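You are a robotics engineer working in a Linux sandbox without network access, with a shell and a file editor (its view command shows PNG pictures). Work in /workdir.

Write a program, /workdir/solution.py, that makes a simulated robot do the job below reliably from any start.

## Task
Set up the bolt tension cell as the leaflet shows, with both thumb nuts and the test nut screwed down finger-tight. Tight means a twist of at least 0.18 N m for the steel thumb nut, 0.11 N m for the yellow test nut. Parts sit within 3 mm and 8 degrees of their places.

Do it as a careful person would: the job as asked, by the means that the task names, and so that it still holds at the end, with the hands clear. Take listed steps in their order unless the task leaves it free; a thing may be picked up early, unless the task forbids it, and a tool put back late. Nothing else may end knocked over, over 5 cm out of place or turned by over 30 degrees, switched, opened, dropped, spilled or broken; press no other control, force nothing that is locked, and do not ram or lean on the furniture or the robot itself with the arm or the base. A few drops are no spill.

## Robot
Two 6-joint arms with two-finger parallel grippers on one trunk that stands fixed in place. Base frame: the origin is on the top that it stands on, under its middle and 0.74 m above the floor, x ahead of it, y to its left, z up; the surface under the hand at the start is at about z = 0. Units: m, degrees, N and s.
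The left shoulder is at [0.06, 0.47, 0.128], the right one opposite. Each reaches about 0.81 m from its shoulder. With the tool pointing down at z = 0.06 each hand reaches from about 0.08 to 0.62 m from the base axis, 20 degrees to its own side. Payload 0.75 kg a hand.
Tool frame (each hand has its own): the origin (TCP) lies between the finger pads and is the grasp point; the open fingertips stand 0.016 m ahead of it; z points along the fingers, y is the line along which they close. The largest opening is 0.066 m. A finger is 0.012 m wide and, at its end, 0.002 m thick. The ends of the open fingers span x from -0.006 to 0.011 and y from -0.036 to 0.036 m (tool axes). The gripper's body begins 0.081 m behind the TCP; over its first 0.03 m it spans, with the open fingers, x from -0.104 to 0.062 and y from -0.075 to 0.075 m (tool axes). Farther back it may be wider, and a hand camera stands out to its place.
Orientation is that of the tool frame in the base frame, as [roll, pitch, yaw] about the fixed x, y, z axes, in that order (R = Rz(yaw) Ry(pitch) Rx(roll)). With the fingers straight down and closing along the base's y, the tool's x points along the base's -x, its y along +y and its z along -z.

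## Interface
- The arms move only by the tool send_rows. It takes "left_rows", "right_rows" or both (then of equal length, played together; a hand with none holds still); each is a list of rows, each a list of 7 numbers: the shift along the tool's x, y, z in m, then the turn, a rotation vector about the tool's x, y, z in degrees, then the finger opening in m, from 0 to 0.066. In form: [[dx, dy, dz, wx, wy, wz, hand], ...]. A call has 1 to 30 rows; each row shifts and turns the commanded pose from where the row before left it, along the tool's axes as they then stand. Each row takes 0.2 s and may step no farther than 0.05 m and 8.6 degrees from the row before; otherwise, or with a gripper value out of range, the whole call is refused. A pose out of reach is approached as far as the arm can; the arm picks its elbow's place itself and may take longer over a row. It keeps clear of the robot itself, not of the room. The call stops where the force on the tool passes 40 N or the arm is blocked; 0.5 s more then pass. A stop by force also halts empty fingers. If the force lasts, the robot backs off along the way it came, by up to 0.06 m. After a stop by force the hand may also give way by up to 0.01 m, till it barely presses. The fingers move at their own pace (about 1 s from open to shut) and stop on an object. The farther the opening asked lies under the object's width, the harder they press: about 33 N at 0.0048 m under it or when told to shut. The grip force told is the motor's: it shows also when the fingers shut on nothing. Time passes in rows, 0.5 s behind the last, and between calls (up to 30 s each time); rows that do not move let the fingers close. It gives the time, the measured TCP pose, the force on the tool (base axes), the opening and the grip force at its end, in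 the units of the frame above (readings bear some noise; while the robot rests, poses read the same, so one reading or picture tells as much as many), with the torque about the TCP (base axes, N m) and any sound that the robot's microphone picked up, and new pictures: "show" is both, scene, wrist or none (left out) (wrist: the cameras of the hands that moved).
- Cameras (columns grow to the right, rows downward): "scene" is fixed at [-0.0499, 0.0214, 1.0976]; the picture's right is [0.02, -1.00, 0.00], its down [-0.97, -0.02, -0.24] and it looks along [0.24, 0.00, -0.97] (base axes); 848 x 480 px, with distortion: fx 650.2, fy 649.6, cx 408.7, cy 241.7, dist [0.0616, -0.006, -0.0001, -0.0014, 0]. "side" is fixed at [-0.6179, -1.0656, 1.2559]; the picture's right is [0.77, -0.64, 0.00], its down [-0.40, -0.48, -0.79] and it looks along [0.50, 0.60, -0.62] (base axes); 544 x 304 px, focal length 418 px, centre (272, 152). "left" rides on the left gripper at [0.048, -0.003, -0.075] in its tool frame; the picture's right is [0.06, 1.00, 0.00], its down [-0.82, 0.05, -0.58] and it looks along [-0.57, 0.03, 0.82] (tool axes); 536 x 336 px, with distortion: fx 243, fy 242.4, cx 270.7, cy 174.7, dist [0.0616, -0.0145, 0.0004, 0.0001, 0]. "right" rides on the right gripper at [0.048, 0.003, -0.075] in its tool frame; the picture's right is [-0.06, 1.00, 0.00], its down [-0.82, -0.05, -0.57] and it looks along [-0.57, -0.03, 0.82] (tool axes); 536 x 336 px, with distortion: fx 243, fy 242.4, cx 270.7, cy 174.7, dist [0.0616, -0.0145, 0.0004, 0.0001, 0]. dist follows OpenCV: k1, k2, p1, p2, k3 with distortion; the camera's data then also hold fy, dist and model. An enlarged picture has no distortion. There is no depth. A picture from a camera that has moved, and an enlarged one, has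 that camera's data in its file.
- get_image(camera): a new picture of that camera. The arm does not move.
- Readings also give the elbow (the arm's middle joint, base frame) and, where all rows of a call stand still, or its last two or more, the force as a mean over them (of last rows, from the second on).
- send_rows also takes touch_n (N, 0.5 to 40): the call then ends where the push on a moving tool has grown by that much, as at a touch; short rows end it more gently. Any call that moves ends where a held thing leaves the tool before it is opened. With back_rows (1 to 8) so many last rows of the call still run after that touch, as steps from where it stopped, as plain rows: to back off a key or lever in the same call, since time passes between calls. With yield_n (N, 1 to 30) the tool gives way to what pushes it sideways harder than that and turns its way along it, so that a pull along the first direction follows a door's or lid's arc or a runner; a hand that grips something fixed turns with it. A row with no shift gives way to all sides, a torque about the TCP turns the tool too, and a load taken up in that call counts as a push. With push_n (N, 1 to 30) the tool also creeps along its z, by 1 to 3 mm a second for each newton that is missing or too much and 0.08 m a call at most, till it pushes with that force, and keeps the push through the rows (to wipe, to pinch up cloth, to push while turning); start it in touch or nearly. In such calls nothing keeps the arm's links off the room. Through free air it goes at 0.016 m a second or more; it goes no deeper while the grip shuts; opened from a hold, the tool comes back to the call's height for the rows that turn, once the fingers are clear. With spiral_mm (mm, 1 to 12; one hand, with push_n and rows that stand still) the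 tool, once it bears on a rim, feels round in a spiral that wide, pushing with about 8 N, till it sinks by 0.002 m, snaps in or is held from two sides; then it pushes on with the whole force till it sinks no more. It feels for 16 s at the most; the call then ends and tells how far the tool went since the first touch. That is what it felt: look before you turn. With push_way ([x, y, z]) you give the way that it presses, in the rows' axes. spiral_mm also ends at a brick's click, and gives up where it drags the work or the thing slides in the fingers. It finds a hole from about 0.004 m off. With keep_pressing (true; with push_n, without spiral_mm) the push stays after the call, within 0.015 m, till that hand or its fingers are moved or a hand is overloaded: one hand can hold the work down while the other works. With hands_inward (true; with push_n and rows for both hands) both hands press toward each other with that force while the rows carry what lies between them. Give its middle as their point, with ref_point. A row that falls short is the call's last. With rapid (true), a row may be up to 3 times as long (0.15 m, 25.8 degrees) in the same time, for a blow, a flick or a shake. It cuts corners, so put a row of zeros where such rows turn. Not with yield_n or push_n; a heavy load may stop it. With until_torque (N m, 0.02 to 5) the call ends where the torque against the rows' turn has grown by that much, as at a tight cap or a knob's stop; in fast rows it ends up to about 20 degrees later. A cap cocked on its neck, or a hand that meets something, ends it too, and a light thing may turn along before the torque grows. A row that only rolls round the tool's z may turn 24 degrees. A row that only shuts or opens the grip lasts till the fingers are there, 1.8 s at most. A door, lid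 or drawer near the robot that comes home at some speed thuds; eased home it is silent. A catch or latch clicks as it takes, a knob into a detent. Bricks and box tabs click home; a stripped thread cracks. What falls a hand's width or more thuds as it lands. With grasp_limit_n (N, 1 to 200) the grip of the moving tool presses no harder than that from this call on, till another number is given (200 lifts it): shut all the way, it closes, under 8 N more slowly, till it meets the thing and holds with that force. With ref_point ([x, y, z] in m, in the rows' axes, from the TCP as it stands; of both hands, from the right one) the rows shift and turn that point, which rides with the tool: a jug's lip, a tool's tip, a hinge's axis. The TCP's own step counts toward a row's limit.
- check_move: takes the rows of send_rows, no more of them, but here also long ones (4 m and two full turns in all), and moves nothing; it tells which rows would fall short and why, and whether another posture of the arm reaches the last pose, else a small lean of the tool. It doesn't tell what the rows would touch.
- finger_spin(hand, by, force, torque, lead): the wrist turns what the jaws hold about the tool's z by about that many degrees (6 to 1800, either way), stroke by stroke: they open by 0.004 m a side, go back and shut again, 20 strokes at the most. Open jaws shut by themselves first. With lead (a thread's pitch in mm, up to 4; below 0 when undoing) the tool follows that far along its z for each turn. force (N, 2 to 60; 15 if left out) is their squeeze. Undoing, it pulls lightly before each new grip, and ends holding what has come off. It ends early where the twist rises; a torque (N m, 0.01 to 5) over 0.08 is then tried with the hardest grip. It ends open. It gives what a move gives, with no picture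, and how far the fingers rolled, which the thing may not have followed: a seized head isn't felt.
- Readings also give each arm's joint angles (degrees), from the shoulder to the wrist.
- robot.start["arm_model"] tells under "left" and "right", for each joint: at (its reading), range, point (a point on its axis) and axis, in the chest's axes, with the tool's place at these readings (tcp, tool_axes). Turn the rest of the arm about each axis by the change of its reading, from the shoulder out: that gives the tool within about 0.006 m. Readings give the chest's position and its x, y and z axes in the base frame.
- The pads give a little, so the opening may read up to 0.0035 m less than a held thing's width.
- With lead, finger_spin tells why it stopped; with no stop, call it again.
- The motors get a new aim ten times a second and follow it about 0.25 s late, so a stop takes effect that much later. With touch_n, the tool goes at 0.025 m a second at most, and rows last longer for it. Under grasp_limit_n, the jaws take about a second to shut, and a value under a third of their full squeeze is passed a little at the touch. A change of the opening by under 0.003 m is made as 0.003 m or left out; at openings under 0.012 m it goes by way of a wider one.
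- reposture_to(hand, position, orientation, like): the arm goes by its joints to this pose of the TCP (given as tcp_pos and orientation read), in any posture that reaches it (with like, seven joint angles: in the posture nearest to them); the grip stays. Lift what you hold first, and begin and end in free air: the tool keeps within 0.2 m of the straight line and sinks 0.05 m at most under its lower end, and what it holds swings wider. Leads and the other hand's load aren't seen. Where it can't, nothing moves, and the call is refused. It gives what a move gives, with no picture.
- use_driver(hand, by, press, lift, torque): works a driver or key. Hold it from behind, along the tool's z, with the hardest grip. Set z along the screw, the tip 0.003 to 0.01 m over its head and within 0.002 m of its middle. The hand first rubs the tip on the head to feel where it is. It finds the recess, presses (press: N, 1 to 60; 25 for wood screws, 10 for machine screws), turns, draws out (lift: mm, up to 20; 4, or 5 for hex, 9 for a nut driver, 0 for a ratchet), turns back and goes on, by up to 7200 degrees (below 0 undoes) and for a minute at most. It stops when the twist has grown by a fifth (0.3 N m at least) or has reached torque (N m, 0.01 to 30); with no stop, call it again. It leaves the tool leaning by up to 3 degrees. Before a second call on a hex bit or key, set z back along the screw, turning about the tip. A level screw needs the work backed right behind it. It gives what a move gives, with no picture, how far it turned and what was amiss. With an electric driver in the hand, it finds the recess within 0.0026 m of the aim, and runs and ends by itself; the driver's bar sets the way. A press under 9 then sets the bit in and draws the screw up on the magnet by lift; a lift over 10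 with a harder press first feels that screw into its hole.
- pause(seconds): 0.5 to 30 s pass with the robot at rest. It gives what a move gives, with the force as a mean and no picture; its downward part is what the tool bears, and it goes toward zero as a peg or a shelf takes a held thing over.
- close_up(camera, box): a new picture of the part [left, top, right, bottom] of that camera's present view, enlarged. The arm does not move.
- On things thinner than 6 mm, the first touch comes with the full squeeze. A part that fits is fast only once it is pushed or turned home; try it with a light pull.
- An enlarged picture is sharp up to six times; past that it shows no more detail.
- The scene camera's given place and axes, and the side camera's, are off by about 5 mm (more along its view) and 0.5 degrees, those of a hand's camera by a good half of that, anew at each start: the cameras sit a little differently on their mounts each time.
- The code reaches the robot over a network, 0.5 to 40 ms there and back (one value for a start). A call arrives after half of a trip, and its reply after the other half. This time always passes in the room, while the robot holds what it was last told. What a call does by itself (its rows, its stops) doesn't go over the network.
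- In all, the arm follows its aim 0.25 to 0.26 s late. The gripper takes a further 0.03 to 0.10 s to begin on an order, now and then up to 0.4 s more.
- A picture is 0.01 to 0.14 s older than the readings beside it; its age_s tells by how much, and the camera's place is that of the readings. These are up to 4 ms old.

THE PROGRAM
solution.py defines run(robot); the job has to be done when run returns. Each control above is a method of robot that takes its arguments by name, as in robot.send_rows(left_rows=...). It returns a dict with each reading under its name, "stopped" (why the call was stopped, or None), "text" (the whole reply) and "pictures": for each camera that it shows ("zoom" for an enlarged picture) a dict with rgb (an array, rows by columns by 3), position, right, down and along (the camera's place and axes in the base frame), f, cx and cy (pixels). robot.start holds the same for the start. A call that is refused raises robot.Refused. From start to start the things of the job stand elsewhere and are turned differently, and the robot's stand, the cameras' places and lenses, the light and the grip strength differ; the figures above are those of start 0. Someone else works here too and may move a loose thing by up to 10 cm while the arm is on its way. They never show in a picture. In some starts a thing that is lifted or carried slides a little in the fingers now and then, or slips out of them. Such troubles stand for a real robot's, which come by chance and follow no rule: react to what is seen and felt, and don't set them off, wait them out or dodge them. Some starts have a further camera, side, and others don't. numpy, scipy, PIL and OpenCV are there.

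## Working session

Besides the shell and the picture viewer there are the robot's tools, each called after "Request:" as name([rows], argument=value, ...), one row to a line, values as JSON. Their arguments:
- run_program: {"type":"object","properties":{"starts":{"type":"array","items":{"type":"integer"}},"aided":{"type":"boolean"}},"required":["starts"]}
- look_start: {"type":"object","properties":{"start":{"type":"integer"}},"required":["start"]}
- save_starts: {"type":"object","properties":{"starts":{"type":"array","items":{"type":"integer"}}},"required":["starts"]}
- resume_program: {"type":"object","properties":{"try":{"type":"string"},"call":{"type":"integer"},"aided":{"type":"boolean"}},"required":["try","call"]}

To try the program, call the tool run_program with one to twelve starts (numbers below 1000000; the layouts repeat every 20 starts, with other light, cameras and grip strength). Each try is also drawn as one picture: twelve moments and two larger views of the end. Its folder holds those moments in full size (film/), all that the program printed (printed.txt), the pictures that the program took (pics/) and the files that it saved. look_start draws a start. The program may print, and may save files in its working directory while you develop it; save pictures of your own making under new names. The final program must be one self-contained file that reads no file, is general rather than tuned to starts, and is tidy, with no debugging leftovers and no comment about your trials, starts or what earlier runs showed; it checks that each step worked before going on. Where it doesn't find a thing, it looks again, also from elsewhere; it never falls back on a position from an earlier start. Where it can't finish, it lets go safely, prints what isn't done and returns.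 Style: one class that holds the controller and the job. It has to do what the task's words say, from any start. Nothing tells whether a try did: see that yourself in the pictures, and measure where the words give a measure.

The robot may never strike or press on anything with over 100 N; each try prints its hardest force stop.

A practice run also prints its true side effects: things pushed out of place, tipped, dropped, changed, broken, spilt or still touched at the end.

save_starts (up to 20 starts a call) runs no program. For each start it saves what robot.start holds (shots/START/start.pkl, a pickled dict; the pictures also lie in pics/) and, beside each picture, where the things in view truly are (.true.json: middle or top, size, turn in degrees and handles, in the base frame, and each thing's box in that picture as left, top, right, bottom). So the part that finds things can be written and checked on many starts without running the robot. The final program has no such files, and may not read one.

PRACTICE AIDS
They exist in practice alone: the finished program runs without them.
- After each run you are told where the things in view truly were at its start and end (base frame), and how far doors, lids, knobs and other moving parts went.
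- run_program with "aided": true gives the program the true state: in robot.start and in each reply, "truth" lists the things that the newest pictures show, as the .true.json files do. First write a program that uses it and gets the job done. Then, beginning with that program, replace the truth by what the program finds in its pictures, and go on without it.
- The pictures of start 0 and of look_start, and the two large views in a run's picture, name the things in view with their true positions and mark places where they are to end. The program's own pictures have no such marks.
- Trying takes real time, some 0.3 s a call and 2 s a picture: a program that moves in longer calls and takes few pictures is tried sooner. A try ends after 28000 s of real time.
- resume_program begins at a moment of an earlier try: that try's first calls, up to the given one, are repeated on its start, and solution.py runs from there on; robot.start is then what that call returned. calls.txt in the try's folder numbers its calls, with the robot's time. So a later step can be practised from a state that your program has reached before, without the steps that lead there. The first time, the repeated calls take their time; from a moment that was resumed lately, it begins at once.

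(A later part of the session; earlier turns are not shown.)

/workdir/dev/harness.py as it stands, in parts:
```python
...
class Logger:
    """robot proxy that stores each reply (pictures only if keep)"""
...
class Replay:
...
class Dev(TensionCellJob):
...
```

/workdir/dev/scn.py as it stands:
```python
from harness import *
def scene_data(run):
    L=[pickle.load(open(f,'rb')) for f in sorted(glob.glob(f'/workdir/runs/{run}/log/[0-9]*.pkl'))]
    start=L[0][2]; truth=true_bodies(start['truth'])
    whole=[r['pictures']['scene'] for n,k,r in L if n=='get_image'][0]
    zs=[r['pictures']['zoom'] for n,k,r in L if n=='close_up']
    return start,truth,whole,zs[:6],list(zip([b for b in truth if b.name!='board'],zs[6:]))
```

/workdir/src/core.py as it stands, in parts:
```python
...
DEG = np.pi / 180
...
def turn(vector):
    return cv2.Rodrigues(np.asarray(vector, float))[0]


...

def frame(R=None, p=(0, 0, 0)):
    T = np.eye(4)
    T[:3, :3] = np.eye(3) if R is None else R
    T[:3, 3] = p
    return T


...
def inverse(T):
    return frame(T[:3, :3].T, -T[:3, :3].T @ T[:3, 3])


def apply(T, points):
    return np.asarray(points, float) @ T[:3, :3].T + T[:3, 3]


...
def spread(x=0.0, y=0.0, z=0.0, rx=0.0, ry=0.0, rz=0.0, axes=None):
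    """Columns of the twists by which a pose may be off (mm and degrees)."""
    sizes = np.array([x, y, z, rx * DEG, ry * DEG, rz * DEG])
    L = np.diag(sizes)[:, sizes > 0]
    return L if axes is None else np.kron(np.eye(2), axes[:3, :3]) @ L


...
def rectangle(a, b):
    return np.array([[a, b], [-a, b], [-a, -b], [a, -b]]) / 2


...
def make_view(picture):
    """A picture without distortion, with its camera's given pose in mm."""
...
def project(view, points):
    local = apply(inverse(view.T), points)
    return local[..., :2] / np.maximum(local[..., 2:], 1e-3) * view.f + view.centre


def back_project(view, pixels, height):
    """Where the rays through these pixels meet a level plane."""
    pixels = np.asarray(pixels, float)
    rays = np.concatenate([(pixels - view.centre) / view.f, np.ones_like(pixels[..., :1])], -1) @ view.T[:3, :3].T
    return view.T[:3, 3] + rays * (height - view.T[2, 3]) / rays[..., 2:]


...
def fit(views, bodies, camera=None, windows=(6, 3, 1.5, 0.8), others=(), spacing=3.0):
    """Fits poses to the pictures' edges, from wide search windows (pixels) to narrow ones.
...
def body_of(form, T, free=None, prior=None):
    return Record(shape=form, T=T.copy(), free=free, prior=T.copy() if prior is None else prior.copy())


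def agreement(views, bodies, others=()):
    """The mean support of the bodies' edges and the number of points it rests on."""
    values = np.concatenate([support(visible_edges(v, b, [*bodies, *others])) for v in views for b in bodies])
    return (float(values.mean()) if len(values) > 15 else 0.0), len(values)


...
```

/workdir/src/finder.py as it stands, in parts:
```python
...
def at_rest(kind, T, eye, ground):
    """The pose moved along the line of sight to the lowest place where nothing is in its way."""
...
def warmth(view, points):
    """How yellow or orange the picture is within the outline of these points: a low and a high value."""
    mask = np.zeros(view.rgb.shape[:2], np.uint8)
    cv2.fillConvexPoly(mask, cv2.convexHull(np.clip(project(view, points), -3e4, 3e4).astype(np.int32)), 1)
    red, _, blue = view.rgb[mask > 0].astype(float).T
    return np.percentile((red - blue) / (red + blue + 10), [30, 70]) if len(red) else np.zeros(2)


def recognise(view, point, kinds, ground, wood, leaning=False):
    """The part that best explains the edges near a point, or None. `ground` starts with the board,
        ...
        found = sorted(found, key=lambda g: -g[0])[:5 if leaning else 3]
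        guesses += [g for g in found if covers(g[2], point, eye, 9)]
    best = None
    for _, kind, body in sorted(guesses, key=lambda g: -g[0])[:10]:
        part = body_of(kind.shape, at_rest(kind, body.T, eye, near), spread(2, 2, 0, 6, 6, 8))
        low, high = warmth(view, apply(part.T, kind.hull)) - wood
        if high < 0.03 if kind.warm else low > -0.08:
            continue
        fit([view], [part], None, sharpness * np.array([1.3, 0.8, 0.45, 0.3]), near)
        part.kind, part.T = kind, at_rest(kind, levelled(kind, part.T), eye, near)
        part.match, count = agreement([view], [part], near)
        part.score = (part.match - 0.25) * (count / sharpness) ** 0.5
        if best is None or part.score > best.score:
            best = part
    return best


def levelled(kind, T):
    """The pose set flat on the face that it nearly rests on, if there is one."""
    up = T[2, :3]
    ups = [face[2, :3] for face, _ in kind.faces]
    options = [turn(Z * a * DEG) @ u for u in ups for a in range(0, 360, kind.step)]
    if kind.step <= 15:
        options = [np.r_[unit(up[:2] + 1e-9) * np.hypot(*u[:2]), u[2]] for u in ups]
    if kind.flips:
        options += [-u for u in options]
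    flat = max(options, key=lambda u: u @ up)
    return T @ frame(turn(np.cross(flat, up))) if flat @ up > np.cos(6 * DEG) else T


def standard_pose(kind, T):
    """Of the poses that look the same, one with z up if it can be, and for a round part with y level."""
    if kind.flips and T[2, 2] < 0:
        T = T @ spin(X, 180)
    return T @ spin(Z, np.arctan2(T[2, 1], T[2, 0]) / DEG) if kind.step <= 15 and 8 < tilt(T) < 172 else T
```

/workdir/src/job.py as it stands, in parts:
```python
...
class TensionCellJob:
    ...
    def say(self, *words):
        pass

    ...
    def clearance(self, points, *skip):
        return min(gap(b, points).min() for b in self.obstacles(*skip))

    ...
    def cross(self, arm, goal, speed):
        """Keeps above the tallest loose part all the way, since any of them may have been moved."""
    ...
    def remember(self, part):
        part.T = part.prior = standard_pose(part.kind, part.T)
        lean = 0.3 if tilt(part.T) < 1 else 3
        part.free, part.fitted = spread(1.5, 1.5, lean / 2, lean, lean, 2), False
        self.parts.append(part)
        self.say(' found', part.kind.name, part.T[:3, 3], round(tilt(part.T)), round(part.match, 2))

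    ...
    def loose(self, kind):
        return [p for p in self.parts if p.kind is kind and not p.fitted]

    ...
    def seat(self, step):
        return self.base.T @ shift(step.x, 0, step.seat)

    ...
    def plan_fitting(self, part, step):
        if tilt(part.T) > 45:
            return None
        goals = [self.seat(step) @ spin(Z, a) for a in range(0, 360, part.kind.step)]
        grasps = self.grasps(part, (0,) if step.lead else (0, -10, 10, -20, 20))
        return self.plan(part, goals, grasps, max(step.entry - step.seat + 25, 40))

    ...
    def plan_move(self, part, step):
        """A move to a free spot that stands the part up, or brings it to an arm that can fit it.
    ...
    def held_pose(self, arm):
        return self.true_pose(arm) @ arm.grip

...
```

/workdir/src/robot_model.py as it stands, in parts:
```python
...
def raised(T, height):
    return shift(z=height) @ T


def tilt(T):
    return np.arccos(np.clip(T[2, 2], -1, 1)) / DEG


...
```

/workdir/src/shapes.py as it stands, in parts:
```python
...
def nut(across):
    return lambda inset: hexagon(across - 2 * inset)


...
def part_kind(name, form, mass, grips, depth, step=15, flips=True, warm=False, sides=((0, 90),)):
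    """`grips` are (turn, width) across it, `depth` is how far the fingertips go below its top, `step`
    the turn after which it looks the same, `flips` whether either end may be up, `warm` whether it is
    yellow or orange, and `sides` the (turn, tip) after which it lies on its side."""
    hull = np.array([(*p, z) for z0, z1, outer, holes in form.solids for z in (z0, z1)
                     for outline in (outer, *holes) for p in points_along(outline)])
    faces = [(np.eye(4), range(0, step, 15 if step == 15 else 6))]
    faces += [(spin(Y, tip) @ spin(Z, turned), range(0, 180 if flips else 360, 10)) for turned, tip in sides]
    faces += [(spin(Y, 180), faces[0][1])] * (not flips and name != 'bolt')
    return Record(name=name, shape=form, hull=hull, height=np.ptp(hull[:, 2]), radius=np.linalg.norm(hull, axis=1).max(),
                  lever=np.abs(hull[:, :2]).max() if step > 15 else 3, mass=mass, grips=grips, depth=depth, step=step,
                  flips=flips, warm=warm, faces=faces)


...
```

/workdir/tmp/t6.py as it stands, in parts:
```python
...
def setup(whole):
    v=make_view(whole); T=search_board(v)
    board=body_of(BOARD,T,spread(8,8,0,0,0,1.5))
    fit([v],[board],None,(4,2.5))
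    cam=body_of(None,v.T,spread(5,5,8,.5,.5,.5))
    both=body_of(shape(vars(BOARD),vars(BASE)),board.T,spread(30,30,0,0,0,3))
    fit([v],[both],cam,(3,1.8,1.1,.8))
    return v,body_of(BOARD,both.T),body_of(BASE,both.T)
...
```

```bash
        """Takes the hand to a pose over the board, lowers it till the part or the hand nearly touches, and lets go."""
        part = arm.held
        self.travel(arm, raised(tool, 20))
        self.look(arm, None, self.held_pose(arm)[:3, 3], 80)
        points = np.vstack([hand_points(arm.width + 12), apply(arm.grip, part.kind.hull)])
        tool = raised(tool, 20.7 - self.clearance(apply(raised(tool, 20), points), part))
        self.follow(arm, [raised(tool, 1.5)], 3)
        self.creep(arm, tool, GRIP_POINT, 1.5, 3, 3, 1.5)
        rest = levelled(part.kind, self.held_pose(arm))
        rest[2, 3] = resting_height(part.kind, rest, [self.board])
        self.release(arm, [rest])
        part.T = part.prior = standard_pose(part.kind, part.T)

    def set_aside(self, arm):
        """Puts the held part on a free spot near by, the way up that it is."""
        part, tool = arm.held, self.true_pose(arm)
        level = frame(turn(np.cross(self.held_pose(arm)[:3, 2], Z))) if tilt(self.held_pose(arm)) < 20 else np.eye(4)
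        tool = frame((level @ tool)[:3, :3], tool[:3, 3])
        for spot in self.free_spots(part, (tool[:3, 3] + SHOULDERS[arm.side]) / 2 + 100 * X):
            goal = frame((tool @ arm.grip)[:3, :3], spot)
            goal[2, 3] = resting_height(part.kind, goal, [self.board]) + 4
            pose = goal @ inverse(arm.grip)
            if np.isfinite(self.strain(arm, pose, 40)) and self.clearance(apply(pose, hand_points(arm.width + 12)), part) > 0:
                return self.put_down(arm, pose)
        raise Trouble(f'there is no room for the {part.kind.name}')

    # -------------------------------------------------------------- screwing

    def twist(self, arm, degrees, pace, press, torque):
        """Rolls the wrist with a light push; returns whether the torque was reached."""
        self.send(arm, [raised(self.lead(arm, arm.q, np.eye(6)[1]), -press)])
        start = arm.q[5]
        reached = self.play(arm, self.rows_rolling(arm, degrees, pace), until_torque=torque)
        self.say('  twisted', round((arm.q[5] - start) / DEG), 'of', round(degrees), reached, round(arm.twist, 2))
        self.relax(arm)
        return reached

    def start_nut(self, arm, step, turned):
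        """Sets the held nut on its thread and gives it the first turn."""
        roll = joints_for(arm.side, self.seat(step) @ turned @ inverse(arm.grip))[5] / DEG
        self.line_up(arm, step, turned @ spin(Z, roll - ROLL_BACK - 5))
        if tilt(DOWN @ arm.grip) > 5 or np.hypot(*arm.grip[:2, 3]) > 2:
            raise Trouble(f'the {step.kind.name} sits askew in the fingers')
        self.dip(arm, self.held_pose(arm)[2, 3] - step.entry + 4)
        nut, grip = arm.held, arm.grip
        nut.T, arm.held = self.held_pose(arm), None
        self.twist(arm, ROLL_ON - arm.q[5] / DEG, 12, 3, step.tight + 0.1)
        arm.held, arm.grip = nut, grip

    def nut_grip(self, arm, nut):
        """The pose in which the fingers take the nut by its sides with the wrist rolled well back."""
        level = frame(turn(np.cross(nut.T[:3, 2], Z)) @ nut.T[:3, :3], nut.T[:3, 3])
        poses = np.array([level @ g.T for g in self.grasps(nut, (0,), (0,)) if g.cost == 0])
        return poses[np.argmin((joints_for(arm.side, poses)[:, 5] / DEG - ROLL_BACK + 5) % 360)]

    def tighten(self, nut, step):
        """Turns a nut that is on its thread down stroke by stroke, till it twice stands the torque on its seat."""
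        width = nut.kind.grips[0][1]
        arm = min(self.arms.values(), key=lambda a: self.strain(a, frame(DOWN[:3, :3], nut.T[:3, 3]), 40))
        arm.opening = width + 13
        self.travel(arm, raised(self.nut_grip(arm, nut), 22))
        nut.free = spread(0.7, 0.7, 1.0, 0.7, 0.7, 4)
        self.inspect(arm, nut, 60)
        self.follow(arm, [raised(self.nut_grip(arm, nut), 1)], 4)
        for _ in range(14):
            self.inspect(arm, nut, 60)
            left = nut.T[2, 3] - step.seat
            self.say(' nut', difference(nut.T, self.seat(step))[:3])
            self.creep(arm, self.nut_grip(arm, nut), GRIP_POINT, 0.8, 4, 10, 0.6)
            self.grip(arm, width)
            start, room = arm.q[5], ROLL_ON - arm.q[5] / DEG
            stroke = (room, 12) if left > step.lead + 0.4 else (170, 6)
            press = 3 if nut.T[2, 3] > step.entry - 2.5 else 1
            tight = self.twist(arm, *stroke, press, step.tight + 0.1) and self.twist(arm, 25, 2, 0.5, step.tight + 0.1)
            turned = (arm.q[5] - start) / DEG
            nut.T = nut.prior = shift(z=-min(step.lead * turned / 360, max(left, 0))) @ nut.T @ spin(Z, -turned)
            self.set_fingers(arm, width + 13)
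            if tight:
                self.follow(arm, [raised(self.true_pose(arm), 30)], 6)
                self.inspect(arm, nut, 60)
                if nut.T[2, 3] > step.seat + 1.2:
                    raise Trouble(f'the {nut.kind.name} binds above its seat')
                return
            back = joints_for(arm.side, self.reading_for(arm, self.nut_grip(arm, nut)))[5] - arm.q[5]
            self.play(arm, self.rows_rolling(arm, back / DEG, 23))
        raise Trouble(f'the {nut.kind.name} does not come tight')

    # -------------------------------------------------------------- the steps

    def bring(self, part, step):
        """Fits the part, or moves it to where it can be fitted from."""
        plan = self.plan_fitting(part, step)
        direct = plan is not None and plan.cost < 25
        plan = plan if direct else self.plan_move(part, step)
        arm, part.T = plan.arm, plan.start
        self.say('plan', part.kind.name, 'direct' if direct else 'move', arm.side, round(plan.cost, 2), joints_for(arm.side, part.T @ plan.grasp.T) / DEG, joints_for(arm.side, plan.goal @ plan.grasp.T) / DEG, plan.goal[:3, 3])
        self.pick(arm, part, plan.grasp)
        if direct:
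            (self.start_nut if step.lead else self.insert)(arm, step, inverse(self.seat(step)) @ plan.goal)
            self.release(arm, self.way_in(step))
        else:
            self.put_down(arm, plan.goal @ plan.grasp.T)

    def let_go(self, arm):
        """Frees a hand: what it holds goes on the board, and the open fingers come up."""
        self.anchor(arm)
        if arm.held and arm.width < 3:
            self.lose(arm)
        if arm.held:
            self.set_aside(arm)
        else:
            self.set_fingers(arm, max(arm.opening, arm.width + 12))
            self.follow(arm, [within_reach(arm.side, raised(self.true_pose(arm), 35))], 6)

    def recover(self, step):
        for arm in self.arms.values():
            if not arm.parked:
                self.let_go(arm)
                over_cell = np.linalg.norm((self.true_pose(arm) - self.seat(step))[:2, 3]) < 60
                if over_cell and any(k is step.kind for k in self.missing()):
                    self.search_cell(arm, step)
        self.survey()

    def carry_out(self, step):
        trouble = None
        for _ in range(12):
            try:
                if trouble:
                    self.recover(step)
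                trouble = None
                if not self.loose(step.kind):
                    self.sweep(step)
                part = max(self.loose(step.kind), key=lambda p: (self.has_arrived(p, step),
                                                                 step.x * (inverse(self.base.T) @ p.T)[0, 3]))
                if not self.has_arrived(part, step):
                    self.bring(part, step)
                    continue
                if step.lead:
                    self.tighten(part, step)
                part.prior, part.free = part.T, spread(0.5, 0.5, 0.3, 0.5, 0.5, 1)
                part.fitted = step.done = True
                return
            except (Trouble, self.robot.Refused) as error:
                trouble = error
                print(f'{step.kind.name}: {error}')
        raise Trouble(f'the {step.kind.name} could not be fitted')

    def get_ready(self):
        for arm in self.arms.values():
            self.anchor(arm)
        self.survey()
        for arm in self.arms.values():
            self.calibrate(arm)

    def finish(self):
        for arm in self.arms.values():
            try:
                if arm.held or arm.opening == 0:
                    self.let_go(arm)
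                if not arm.parked:
                    self.park(arm)
            except (Trouble, self.robot.Refused) as error:
                print(error)
        to_do = [step.kind.name for step in self.steps if not step.done]
        print('Not done: ' + ', '.join(to_do) if to_do else 'The cell is built and its three nuts are tight.')

    def run(self):
        try:
            self.get_ready()
            for step in self.steps:
                self.carry_out(step)
        except (Trouble, self.robot.Refused) as error:
            print(f'Giving up: {error}')
        self.finish()


def run(robot):
    TensionCellJob(robot).run()
'''
tail=tail.replace('''                              else 0.3 * max(6 - self.clearance(points + 6 * Z, part), 0) ** 2
                              + 0.1 * max(8 - self.clearance(points[points[:, 2] > pose[2, 3] - 999][-FAR_POINTS:], part), 0) ** 2)
''','''                              else 0.3 * max(6 - self.clearance(points + 6 * Z, part), 0) ** 2
                              + 0.1 * max(8 - self.clearance(apply(pose, HAND_BODY), part), 0) ** 2)
''').replace("(part.kind in (HOLDER, THUMB_NUT))","(not part.kind.flips and part.kind is not BOLT)")
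open(p,'w').write(head+tail)
p='/workdir/src/robot_model.py'; s=open(p).read()
old=s[s.index("    body = [(x, y, z) for x in np.linspace(-104"):s.index("def blend")]
s=s.replace(old,"    return np.vstack(both_fingers(finger, opening) + [HAND_BODY])\n\n\n")
s=s.replace('''    """Points over the fingers, the gripper's body, its camera and the wrist, in the tool's frame."""''','''    """Points over the fingers and the rest of the hand, in the tool's frame."""''')
s=s.replace('''

def chain(side''','''
# Points over the gripper's body, its camera and the wrist.
HAND_BODY = np.array([*product(np.linspace(-104, 62, 12), np.linspace(-75, 75, 11), (-81, -111)),
                      *product((38, 52, 68), (-22, 0, 22), (-64, -90)),
                      *product((-55, 0, 55), (-55, 0, 55), (-150, -195, -240))])


def chain(side''',1)
open(p,'w').write(s)
p='/workdir/src/core.py'; s=open(p).read()
s=s.replace("from types import","from itertools import product\nfrom types import",1)
open(p,'w').write(s)
E
cat > dev/harness.py <<'E'
import sys,pickle,os,time,traceback,glob
from dv import *
import job
from job import *
K=np.array([1,1,1,57.3,57.3,57.3])
def slim(r,keep):
    if keep or 'pictures' not in r: return r
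    return {**r,'pictures':{}}
class Logger:
    """robot proxy that stores each reply (pictures only if keep)"""
    def __init__(s,robot,keep=False):
        s.r=robot; s.start=robot.start; s.Refused=robot.Refused; s.n=0; os.makedirs('log',exist_ok=True); s.keep=keep
        pickle.dump(('start',{},robot.start),open('log/0000.pkl','wb')); s.last=robot.start
    def __getattr__(s,name):
        def call(**k):
            r=getattr(s.r,name)(**k); s.n+=1
            if 'time' in r: s.last=r
            pickle.dump((name,k,slim(r,s.keep)),open(f'log/{s.n:04d}.pkl','wb'))
            return r
        return call
class End(BaseException): pass
class Replay:
    class Refused(Exception): pass
    def __init__(s,run,stop=10**9,n=0):
        s.d=f'/workdir/runs/{run}/log'; s.n=0; s.start=s.load()[2]; s.stop=stop; s.last=s.start; s.n=n
    def load(s):
        p=f'{s.d}/{s.n:04d}.pkl'
        if not os.path.exists(p): raise End('no more')
        return pickle.load(open(p,'rb'))
    def __getattr__(s,name):
        def call(**k):
            s.n+=1
            if s.n>s.stop: raise End('stop')
            nm,kk,r=s.load()
            if nm!=name: raise End(f'diverged at {s.n}: {name} vs {nm}')
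            if 'time' in r: s.last=r
            return r
        return call
def jpg(v):
    d={k:x for k,x in vars(v).items() if k not in('cache','shadow','rgb')}
    d['jpg']=cv2.imencode('.jpg',v.rgb,[cv2.IMWRITE_JPEG_QUALITY,96])[1]; d['shadow']=None if v.shadow is None else cv2.imencode('.png',v.shadow)[1]
    return d
def unjpg(d):
    d=dict(d)
    if 'jpg' in d:
        d['rgb']=cv2.imdecode(d.pop('jpg'),1); d['shadow']=None if d['shadow'] is None else cv2.imdecode(d['shadow'],0)
    return Record(**d,cache={})
class Dev(TensionCellJob):
    dump=True
    def say(s,*w): print(f'[{s.robot.n}]',*w,flush=True,file=sys.stdout if isinstance(s.robot,Replay) else open('say.txt','a'))
    def store(s,vs,arm=None,subject=None):
        if not s.dump or isinstance(s.robot,Replay): return
        rec=dict(parts=[(p.kind.name,p.T,bool(arm) and p is arm.held) for p in s.parts],base=s.base.T,board=s.board.T,views=[jpg(v) for v in vs])
        if arm: rec.update(side=arm.side,tool=s.true_pose(arm),mount=arm.mount,reading=arm.reading,held=arm.held and arm.held.kind.name,grip=arm.grip)
        pickle.dump(rec,open(f'log/look_{s.robot.n:04d}.pkl','wb'))
    def look(s,arm,subject=None,focus=None,across=70):
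        vs=super().look(arm,subject,focus,across); s.store(vs,arm); return vs
    def fit_held(s,arm,views):
        try: super().fit_held(arm,views)
        except Trouble: s.store(views,arm); raise
    def scene_view(s,focus):
        v=super().scene_view(focus); s.store([v]); return v
    def find_board(s):
        super().find_board(); s.store([s.overview])
    def carry_out(s,step):
        if not step.done: s.checkpoint(step.kind.name); super().carry_out(step)
    def recover(s,step):
        s.say('!! recover',traceback.format_exc()[-200:] if False else '',s.robot.last.get('stopped')); s.checkpoint('recover'); super().recover(step)
    def checkpoint(s,tag):
        if s.overview is not None: s.overview.cache={}
        st={k:v for k,v in vars(s).items() if k!='robot'}
        if not isinstance(s.robot,Replay): pickle.dump(st,open(f'log/state_{s.robot.n:04d}.pkl','wb'))
        s.say('== checkpoint',tag,'t',s.robot.last.get('time'),'cpu %.0f'%time.process_time())
    def restore(s,path):
        vars(s).update(pickle.load(open(path,'rb')))
        for p in s.parts+s.not_there: p.kind=KINDS[p.kind.name]; p.shape=p.kind.shape
        done=[t.done for t in s.steps]; s.steps=leaflet_steps()
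        for t,d in zip(s.steps,done): t.done=d
        s.base.shape=BASE; s.board.shape=BOARD
    def seed(s,truth):
        for b in true_bodies(truth):
            if b.name=='board': s.board=b
            elif b.name=='base': s.base=b
            else: b.kind=KINDS[b.name]; b.match=1; s.remember(b)
        s.leaflet=body_of(LEAFLET,s.board.T@LEAFLET_ON_BOARD); s.furniture+=[s.board,s.base,s.leaflet]
def looks(run):
    for f in sorted(glob.glob(f'/workdir/runs/{run}/log/look_*.pkl')): yield int(f[-8:-4]),f
def load_look(f):
    r=pickle.load(open(f,'rb')); vs=[unjpg(v) for v in r['views']]
    bs=[]
    for n,T,h in [('board',r['board'],False),('base',r['base'],False)]+r['parts']:
        if T is None: continue
        b=body_of(SHAPES[n],T); b.name=n; b.held=h; bs.append(b)
    return r,vs,bs
E
df -h /workdir | tail -1; du -sh runs
```

```text
/dev/vda        252G  3.9G   78G   5% /
2.4G	runs
```

```bash
cd /workdir && cat > tmp/t7.py <<'E'
from scn import *
from t6 import setup
import sys
class R: pass
for st in map(int,sys.argv[1:]):
    start,truth,whole,tiles,zs=scene_data(f'016_start{st}')
    r=Replay(f'016_start{st}'); j=Dev(r); j.say=lambda *a:None
    v,j.board,j.base=setup(whole); j.leaflet=body_of(LEAFLET,j.board.T@LEAFLET_ON_BOARD); j.furniture+=[j.board,j.base,j.leaflet]
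    tb=[b for b in truth if b.name=='board'][0]; fix=j.board.T@inverse(tb.T)
    wood=np.mean(warmth(v,apply(j.board.T,np.c_[rectangle(700,200),[12]*4])))
    for b,z in zs:
        if b.name=='base': continue
        zv=make_view(z); zv.T=v.T
        p=back_project(v,project(v,apply(fix,b.T[:3,3])),12)+[4,-3,0]
        q=recognise(zv,p,[KINDS[b.name]],[j.board,j.base],wood); j.remember(q)
    print('start',st,j.board.T[:2,3])
    for step in j.steps:
        part=max(j.loose(step.kind),key=lambda p:step.x*(inverse(j.base.T)@p.T)[0,3])
        for k in range(4):
            t0=time.time(); pl=j.plan_fitting(part,step); direct=pl is not None and pl.cost<25
            if not direct:
                try: pl=j.plan_move(part,step)
                except Trouble as e: print('   !!',e); break
            a=pl.arm
            if not direct or pl.cost>4 or tilt(part.T)>3: print('  ',part.kind.name.ljust(9),'direct' if direct else 'MOVE',a.side,'%.1f'%pl.cost,part.T[:3,3],round(tilt(part.T)),'->',pl.goal[:3,3],'tool tilt',round(180-tilt(pl.start@pl.grasp.T)),round(180-tilt(pl.goal@pl.grasp.T)),'gc %.1f'%pl.grasp.cost,'clr',[round(j.clearance(apply(T@pl.grasp.T,HAND_BODY),part),1) for T in(pl.start,pl.goal)],'%.1fs'%(time.time()-t0))
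            if direct: break
            part.T=standard_pose(part.kind,raised(pl.goal,-4))
        part.T=j.seat(step); part.fitted=True
E
PYTHONPATH=tmp ./py tmp/t7.py 20 24 26 28 29 30 33 35 38 39
```

```text
Traceback (most recent call last):
  File "/workdir/tmp/t7.py", line 1, in <module>
    from scn import *
  File "/workdir/dev/scn.py", line 1, in <module>
    from harness import *
  File "/workdir/dev/harness.py", line 2, in <module>
    from dv import *
  File "/workdir/dev/dv.py", line 1, in <module>
    from core import *
  File "/workdir/src/core.py", line 4, in <module>
    import cv2
ModuleNotFoundError: No module named 'cv2'
```

```bash
cd /workdir && echo $PYTHONPATH; ./py tmp/t7.py 20 24 26 28 29 30 33 35 38 39
```

```text
start 20 [302.42 -39.02]
   holder    direct left 0.6 [159.83 164.52  18.83] 28 -> [302.42 -39.02  36.  ] tool tilt 18 10 gc 0.3 clr [np.float64(80.6), np.float64(19.7)] 0.0s
start 24 [309.05 -36.99]
   ring      direct left 2.0 [457.8  216.84  17.27] 19 -> [309.05 -36.99  59.1 ] tool tilt 28 20 gc 1.2 clr [np.float64(7.1), np.float64(36.1)] 0.3s
start 26 [310.44 -43.87]
   ring      direct left 0.8 [459.2 284.3  17.6] 21 -> [310.44 -43.87  59.1 ] tool tilt 11 10 gc 0.3 clr [np.float64(26.2), np.float64(34.2)] 0.1s
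start 28 [313.87 -41.67]Traceback (most recent call last):
  File "/workdir/tmp/t7.py", line 22, in <module>
    try: pl=j.plan_move(part,step)
            ~~~~~~~~~~~^^^^^^^^^^^
  File "/workdir/src/job.py", line 571, in plan_move
    starts = [now] + [now @ spin(X, 180)] * (kind.flips and tilt(now) > 45)
                     ~~~~~~~~~~~~~~~~~~~~~^~~~~~~~~~~~~~~~~~~~~~~~~~~~~~~~~
TypeError: can't multiply sequence by non-int of type 'numpy.bool'
```

```bash
cd /workdir && sed -i 's/    return np.arccos(np.clip(T\[2, 2\], -1, 1)) \/ DEG/    return float(np.arccos(np.clip(T[2, 2], -1, 1)) \/ DEG)/' src/robot_model.py && sed -i 's/height=np.ptp(hull\[:, 2\])/height=float(np.ptp(hull[:, 2]))/' src/shapes.py && sed -i 's/\[round(j.clearance(apply(T@pl.grasp.T,HAND_BODY),part),1)/[round(j.clearance(apply(T@pl.grasp.T,HAND_BODY),part))/' tmp/t7.py && ./py tmp/t7.py 28 29 30 33 35 38 39
```

```text
start 28 [313.87 -41.67]
   sleeve    MOVE left 3.4 [161.72  90.18   8.94] 90 -> [300.39 108.48  34.6 ] tool tilt 40 50 gc 2.8 clr [12, 18] 1.0s
start 29 [312.56  65.43]
   thumb nut MOVE right 3.4 [169.87 -99.55  13.05] 90 -> [207.63  35.19  23.55] tool tilt 40 50 gc 2.8 clr [16, 23] 0.9s
   test nut  MOVE right 3.4 [ 395.66 -348.83    5.4 ] 0 -> [207.77 -24.81  21.4 ] tool tilt 0 0 gc 0.0 clr [70, 17] 2.1s
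start 30 [315.8  -36.41]
   ring      direct left 0.6 [460.33 259.15  17.89] 22 -> [315.8  -36.41  59.1 ] tool tilt 12 10 gc 0.3 clr [11, 34] 0.1s
start 33 [313.85 -35.81]
   ring      direct left 0.5 [455.81 280.86  18.36] 23 -> [313.85 -35.81  59.1 ] tool tilt 14 10 gc 0.3 clr [13, 34] 0.1s
   thumb nut direct left 0.0 [217.8  269.49  20.62] 10 -> [314.04  19.19  88.75] tool tilt 10 0 gc 0.0 clr [65, 75] 0.0s
start 35 [313.16 -33.42]
   holder    MOVE left 3.9 [157.09 197.11  14.  ] 90 -> [327.73 176.61  28.  ] tool tilt 40 50 gc 2.8 clr [17, 11] 0.6s
   test nut  direct right 0.7 [ 419.35 -274.75   18.6 ] 7 -> [313.16 -33.42 103.9 ] tool tilt 7 0 gc 0.0 clr [10, 73] 0.0s
start 38 [306.99 -36.05]
   ring      direct left 2.1 [449.07 216.26  18.25] 23 -> [306.99 -36.05  59.1 ] tool tilt 26 20 gc 1.2 clr [10, 36] 0.3s
   test nut  MOVE right 12.4 [ 451.13 -299.31    9.  ] 90 -> [201.94  23.86  21.4 ] tool tilt 35 55 gc 8.8 clr [14, 12] 1.5s
start 39 [309.93 -83.59]
   thumb nut MOVE left 0.0 [266.98 241.74  19.55] 0 -> [204.8    6.25  23.55] tool tilt 0 0 gc 0.0 clr [85, 10] 0.9s
   bush      MOVE left 4.5 [470.91 246.92  10.94] 90 -> [204.76  36.25  28.1 ] tool tilt 40 50 gc 2.8 clr [14, 15] 1.4s
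   test nut  MOVE right 10.5 [ 450.84 -386.95    9.  ] 90 -> [204.8    6.25  21.4 ] tool tilt 35 55 gc 8.8 clr [20, 12] 0.6s
```

```bash
cd /workdir && python3 - <<'E'
p='src/finder.py'; s=open(p).read()
old=s[s.index("        fit([view], [part], None, sharpness * np.array"):s.index("def levelled")]
s=s.replace(old,'''        windows = sharpness * np.array([1.3, 0.8, 0.45, 0.3])
        fit([view], [part], None, windows, near)
        flat = body_of(kind.shape, at_rest(kind, levelled(kind, part.T), eye, near), spread(2, 2, 0, 0, 0, 8))
        fit([view], [flat], None, windows[1:], near)
        for trial, doubt in ((flat, 0.25), (part, 0.32)):
            trial.kind, trial.T = kind, at_rest(kind, trial.T, eye, near)
            trial.match, count = agreement([view], [trial], near)
            trial.score = (trial.match - doubt) * (count / sharpness) ** 0.5
            if best is None or trial.score > best.score:
                best = trial
    return best


''')
s=s.replace('''    """The pose set flat on the face that it nearly rests on, if there is one."""''','''    """The pose set flat on the face that is nearest to the ground."""''')
s=s.replace('''    return T @ frame(turn(np.cross(flat, up))) if flat @ up > np.cos(6 * DEG) else T
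''','''    return T @ frame(turn_onto(flat, up))
''')
open(p,'w').write(s)
p='src/core.py'; s=open(p).read()
s=s.replace('''def frame(R=None''','''def turn_onto(a, b):
    """The least turn that takes one unit vector to another."""
    axis = np.cross(a, b)
    return turn(axis * np.arctan2(np.linalg.norm(axis), a @ b) / (np.linalg.norm(axis) + 1e-12))


def frame(R=None''',1)
open(p,'w').write(s)
p='src/job.py'; s=open(p).read()
s=s.replace("frame(turn(np.cross(self.held_pose(arm)[:3, 2], Z)))","frame(turn_onto(self.held_pose(arm)[:3, 2], Z))")
s=s.replace("frame(turn(np.cross(nut.T[:3, 2], Z)) @ nut.T[:3, :3]","frame(turn_onto(nut.T[:3, 2], Z) @ nut.T[:3, :3]")
open(p,'w').write(s)
E
./py tmp/t7.py 20 24 33 35 38 | cut -c1-100
cat > dev/full.py <<'E'
from harness import *
def main(robot):
    j=Dev(robot)
    try: j.run()
    except Exception:
        j.say(traceback.format_exc()); raise
    finally: j.say('END t',robot.last.get('time'),'cpu %.0f'%time.process_time())
E
cat > dev/mk.sh <<'E'
#!/bin/bash
# mk.sh module : dev solution.py running a frozen copy of src+dev
d=/workdir/snap/$(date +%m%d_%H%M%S); mkdir -p $d; cp /workdir/src/*.py /workdir/dev/*.py $d
cat > /workdir/solution.py <<F
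import sys,os
os.environ['OMP_NUM_THREADS']='1'
sys.path[:0]=['$d']
def run(robot):
    import harness,$1
    $1.main(harness.Logger(robot))
F
E
chmod +x dev/mk.sh; dev/mk.sh full
```

```text
start 20 [302.42 -39.02]
   holder    direct left 0.6 [159.83 164.52  18.83] 28 -> [302.42 -39.02  36.  ] tool tilt 18 10 gc 
start 24 [309.05 -36.99]
   ring      direct left 2.0 [457.8  216.84  17.27] 19 -> [309.05 -36.99  59.1 ] tool tilt 28 20 gc 
start 33 [313.85 -35.81]
   ring      direct left 0.5 [455.81 280.86  18.36] 23 -> [313.85 -35.81  59.1 ] tool tilt 14 10 gc 
start 35 [313.16 -33.42]
   holder    MOVE left 3.9 [157.07 197.11  14.  ] 90 -> [327.73 176.61  28.  ] tool tilt 40 50 gc 2.
start 38 [306.99 -36.05]
   ring      direct left 2.1 [449.07 216.26  18.25] 23 -> [306.99 -36.05  59.1 ] tool tilt 26 20 gc 
   test nut  MOVE right 12.4 [ 451.14 -299.3     9.  ] 90 -> [201.94  23.86  21.4 ] tool tilt 35 55 
```

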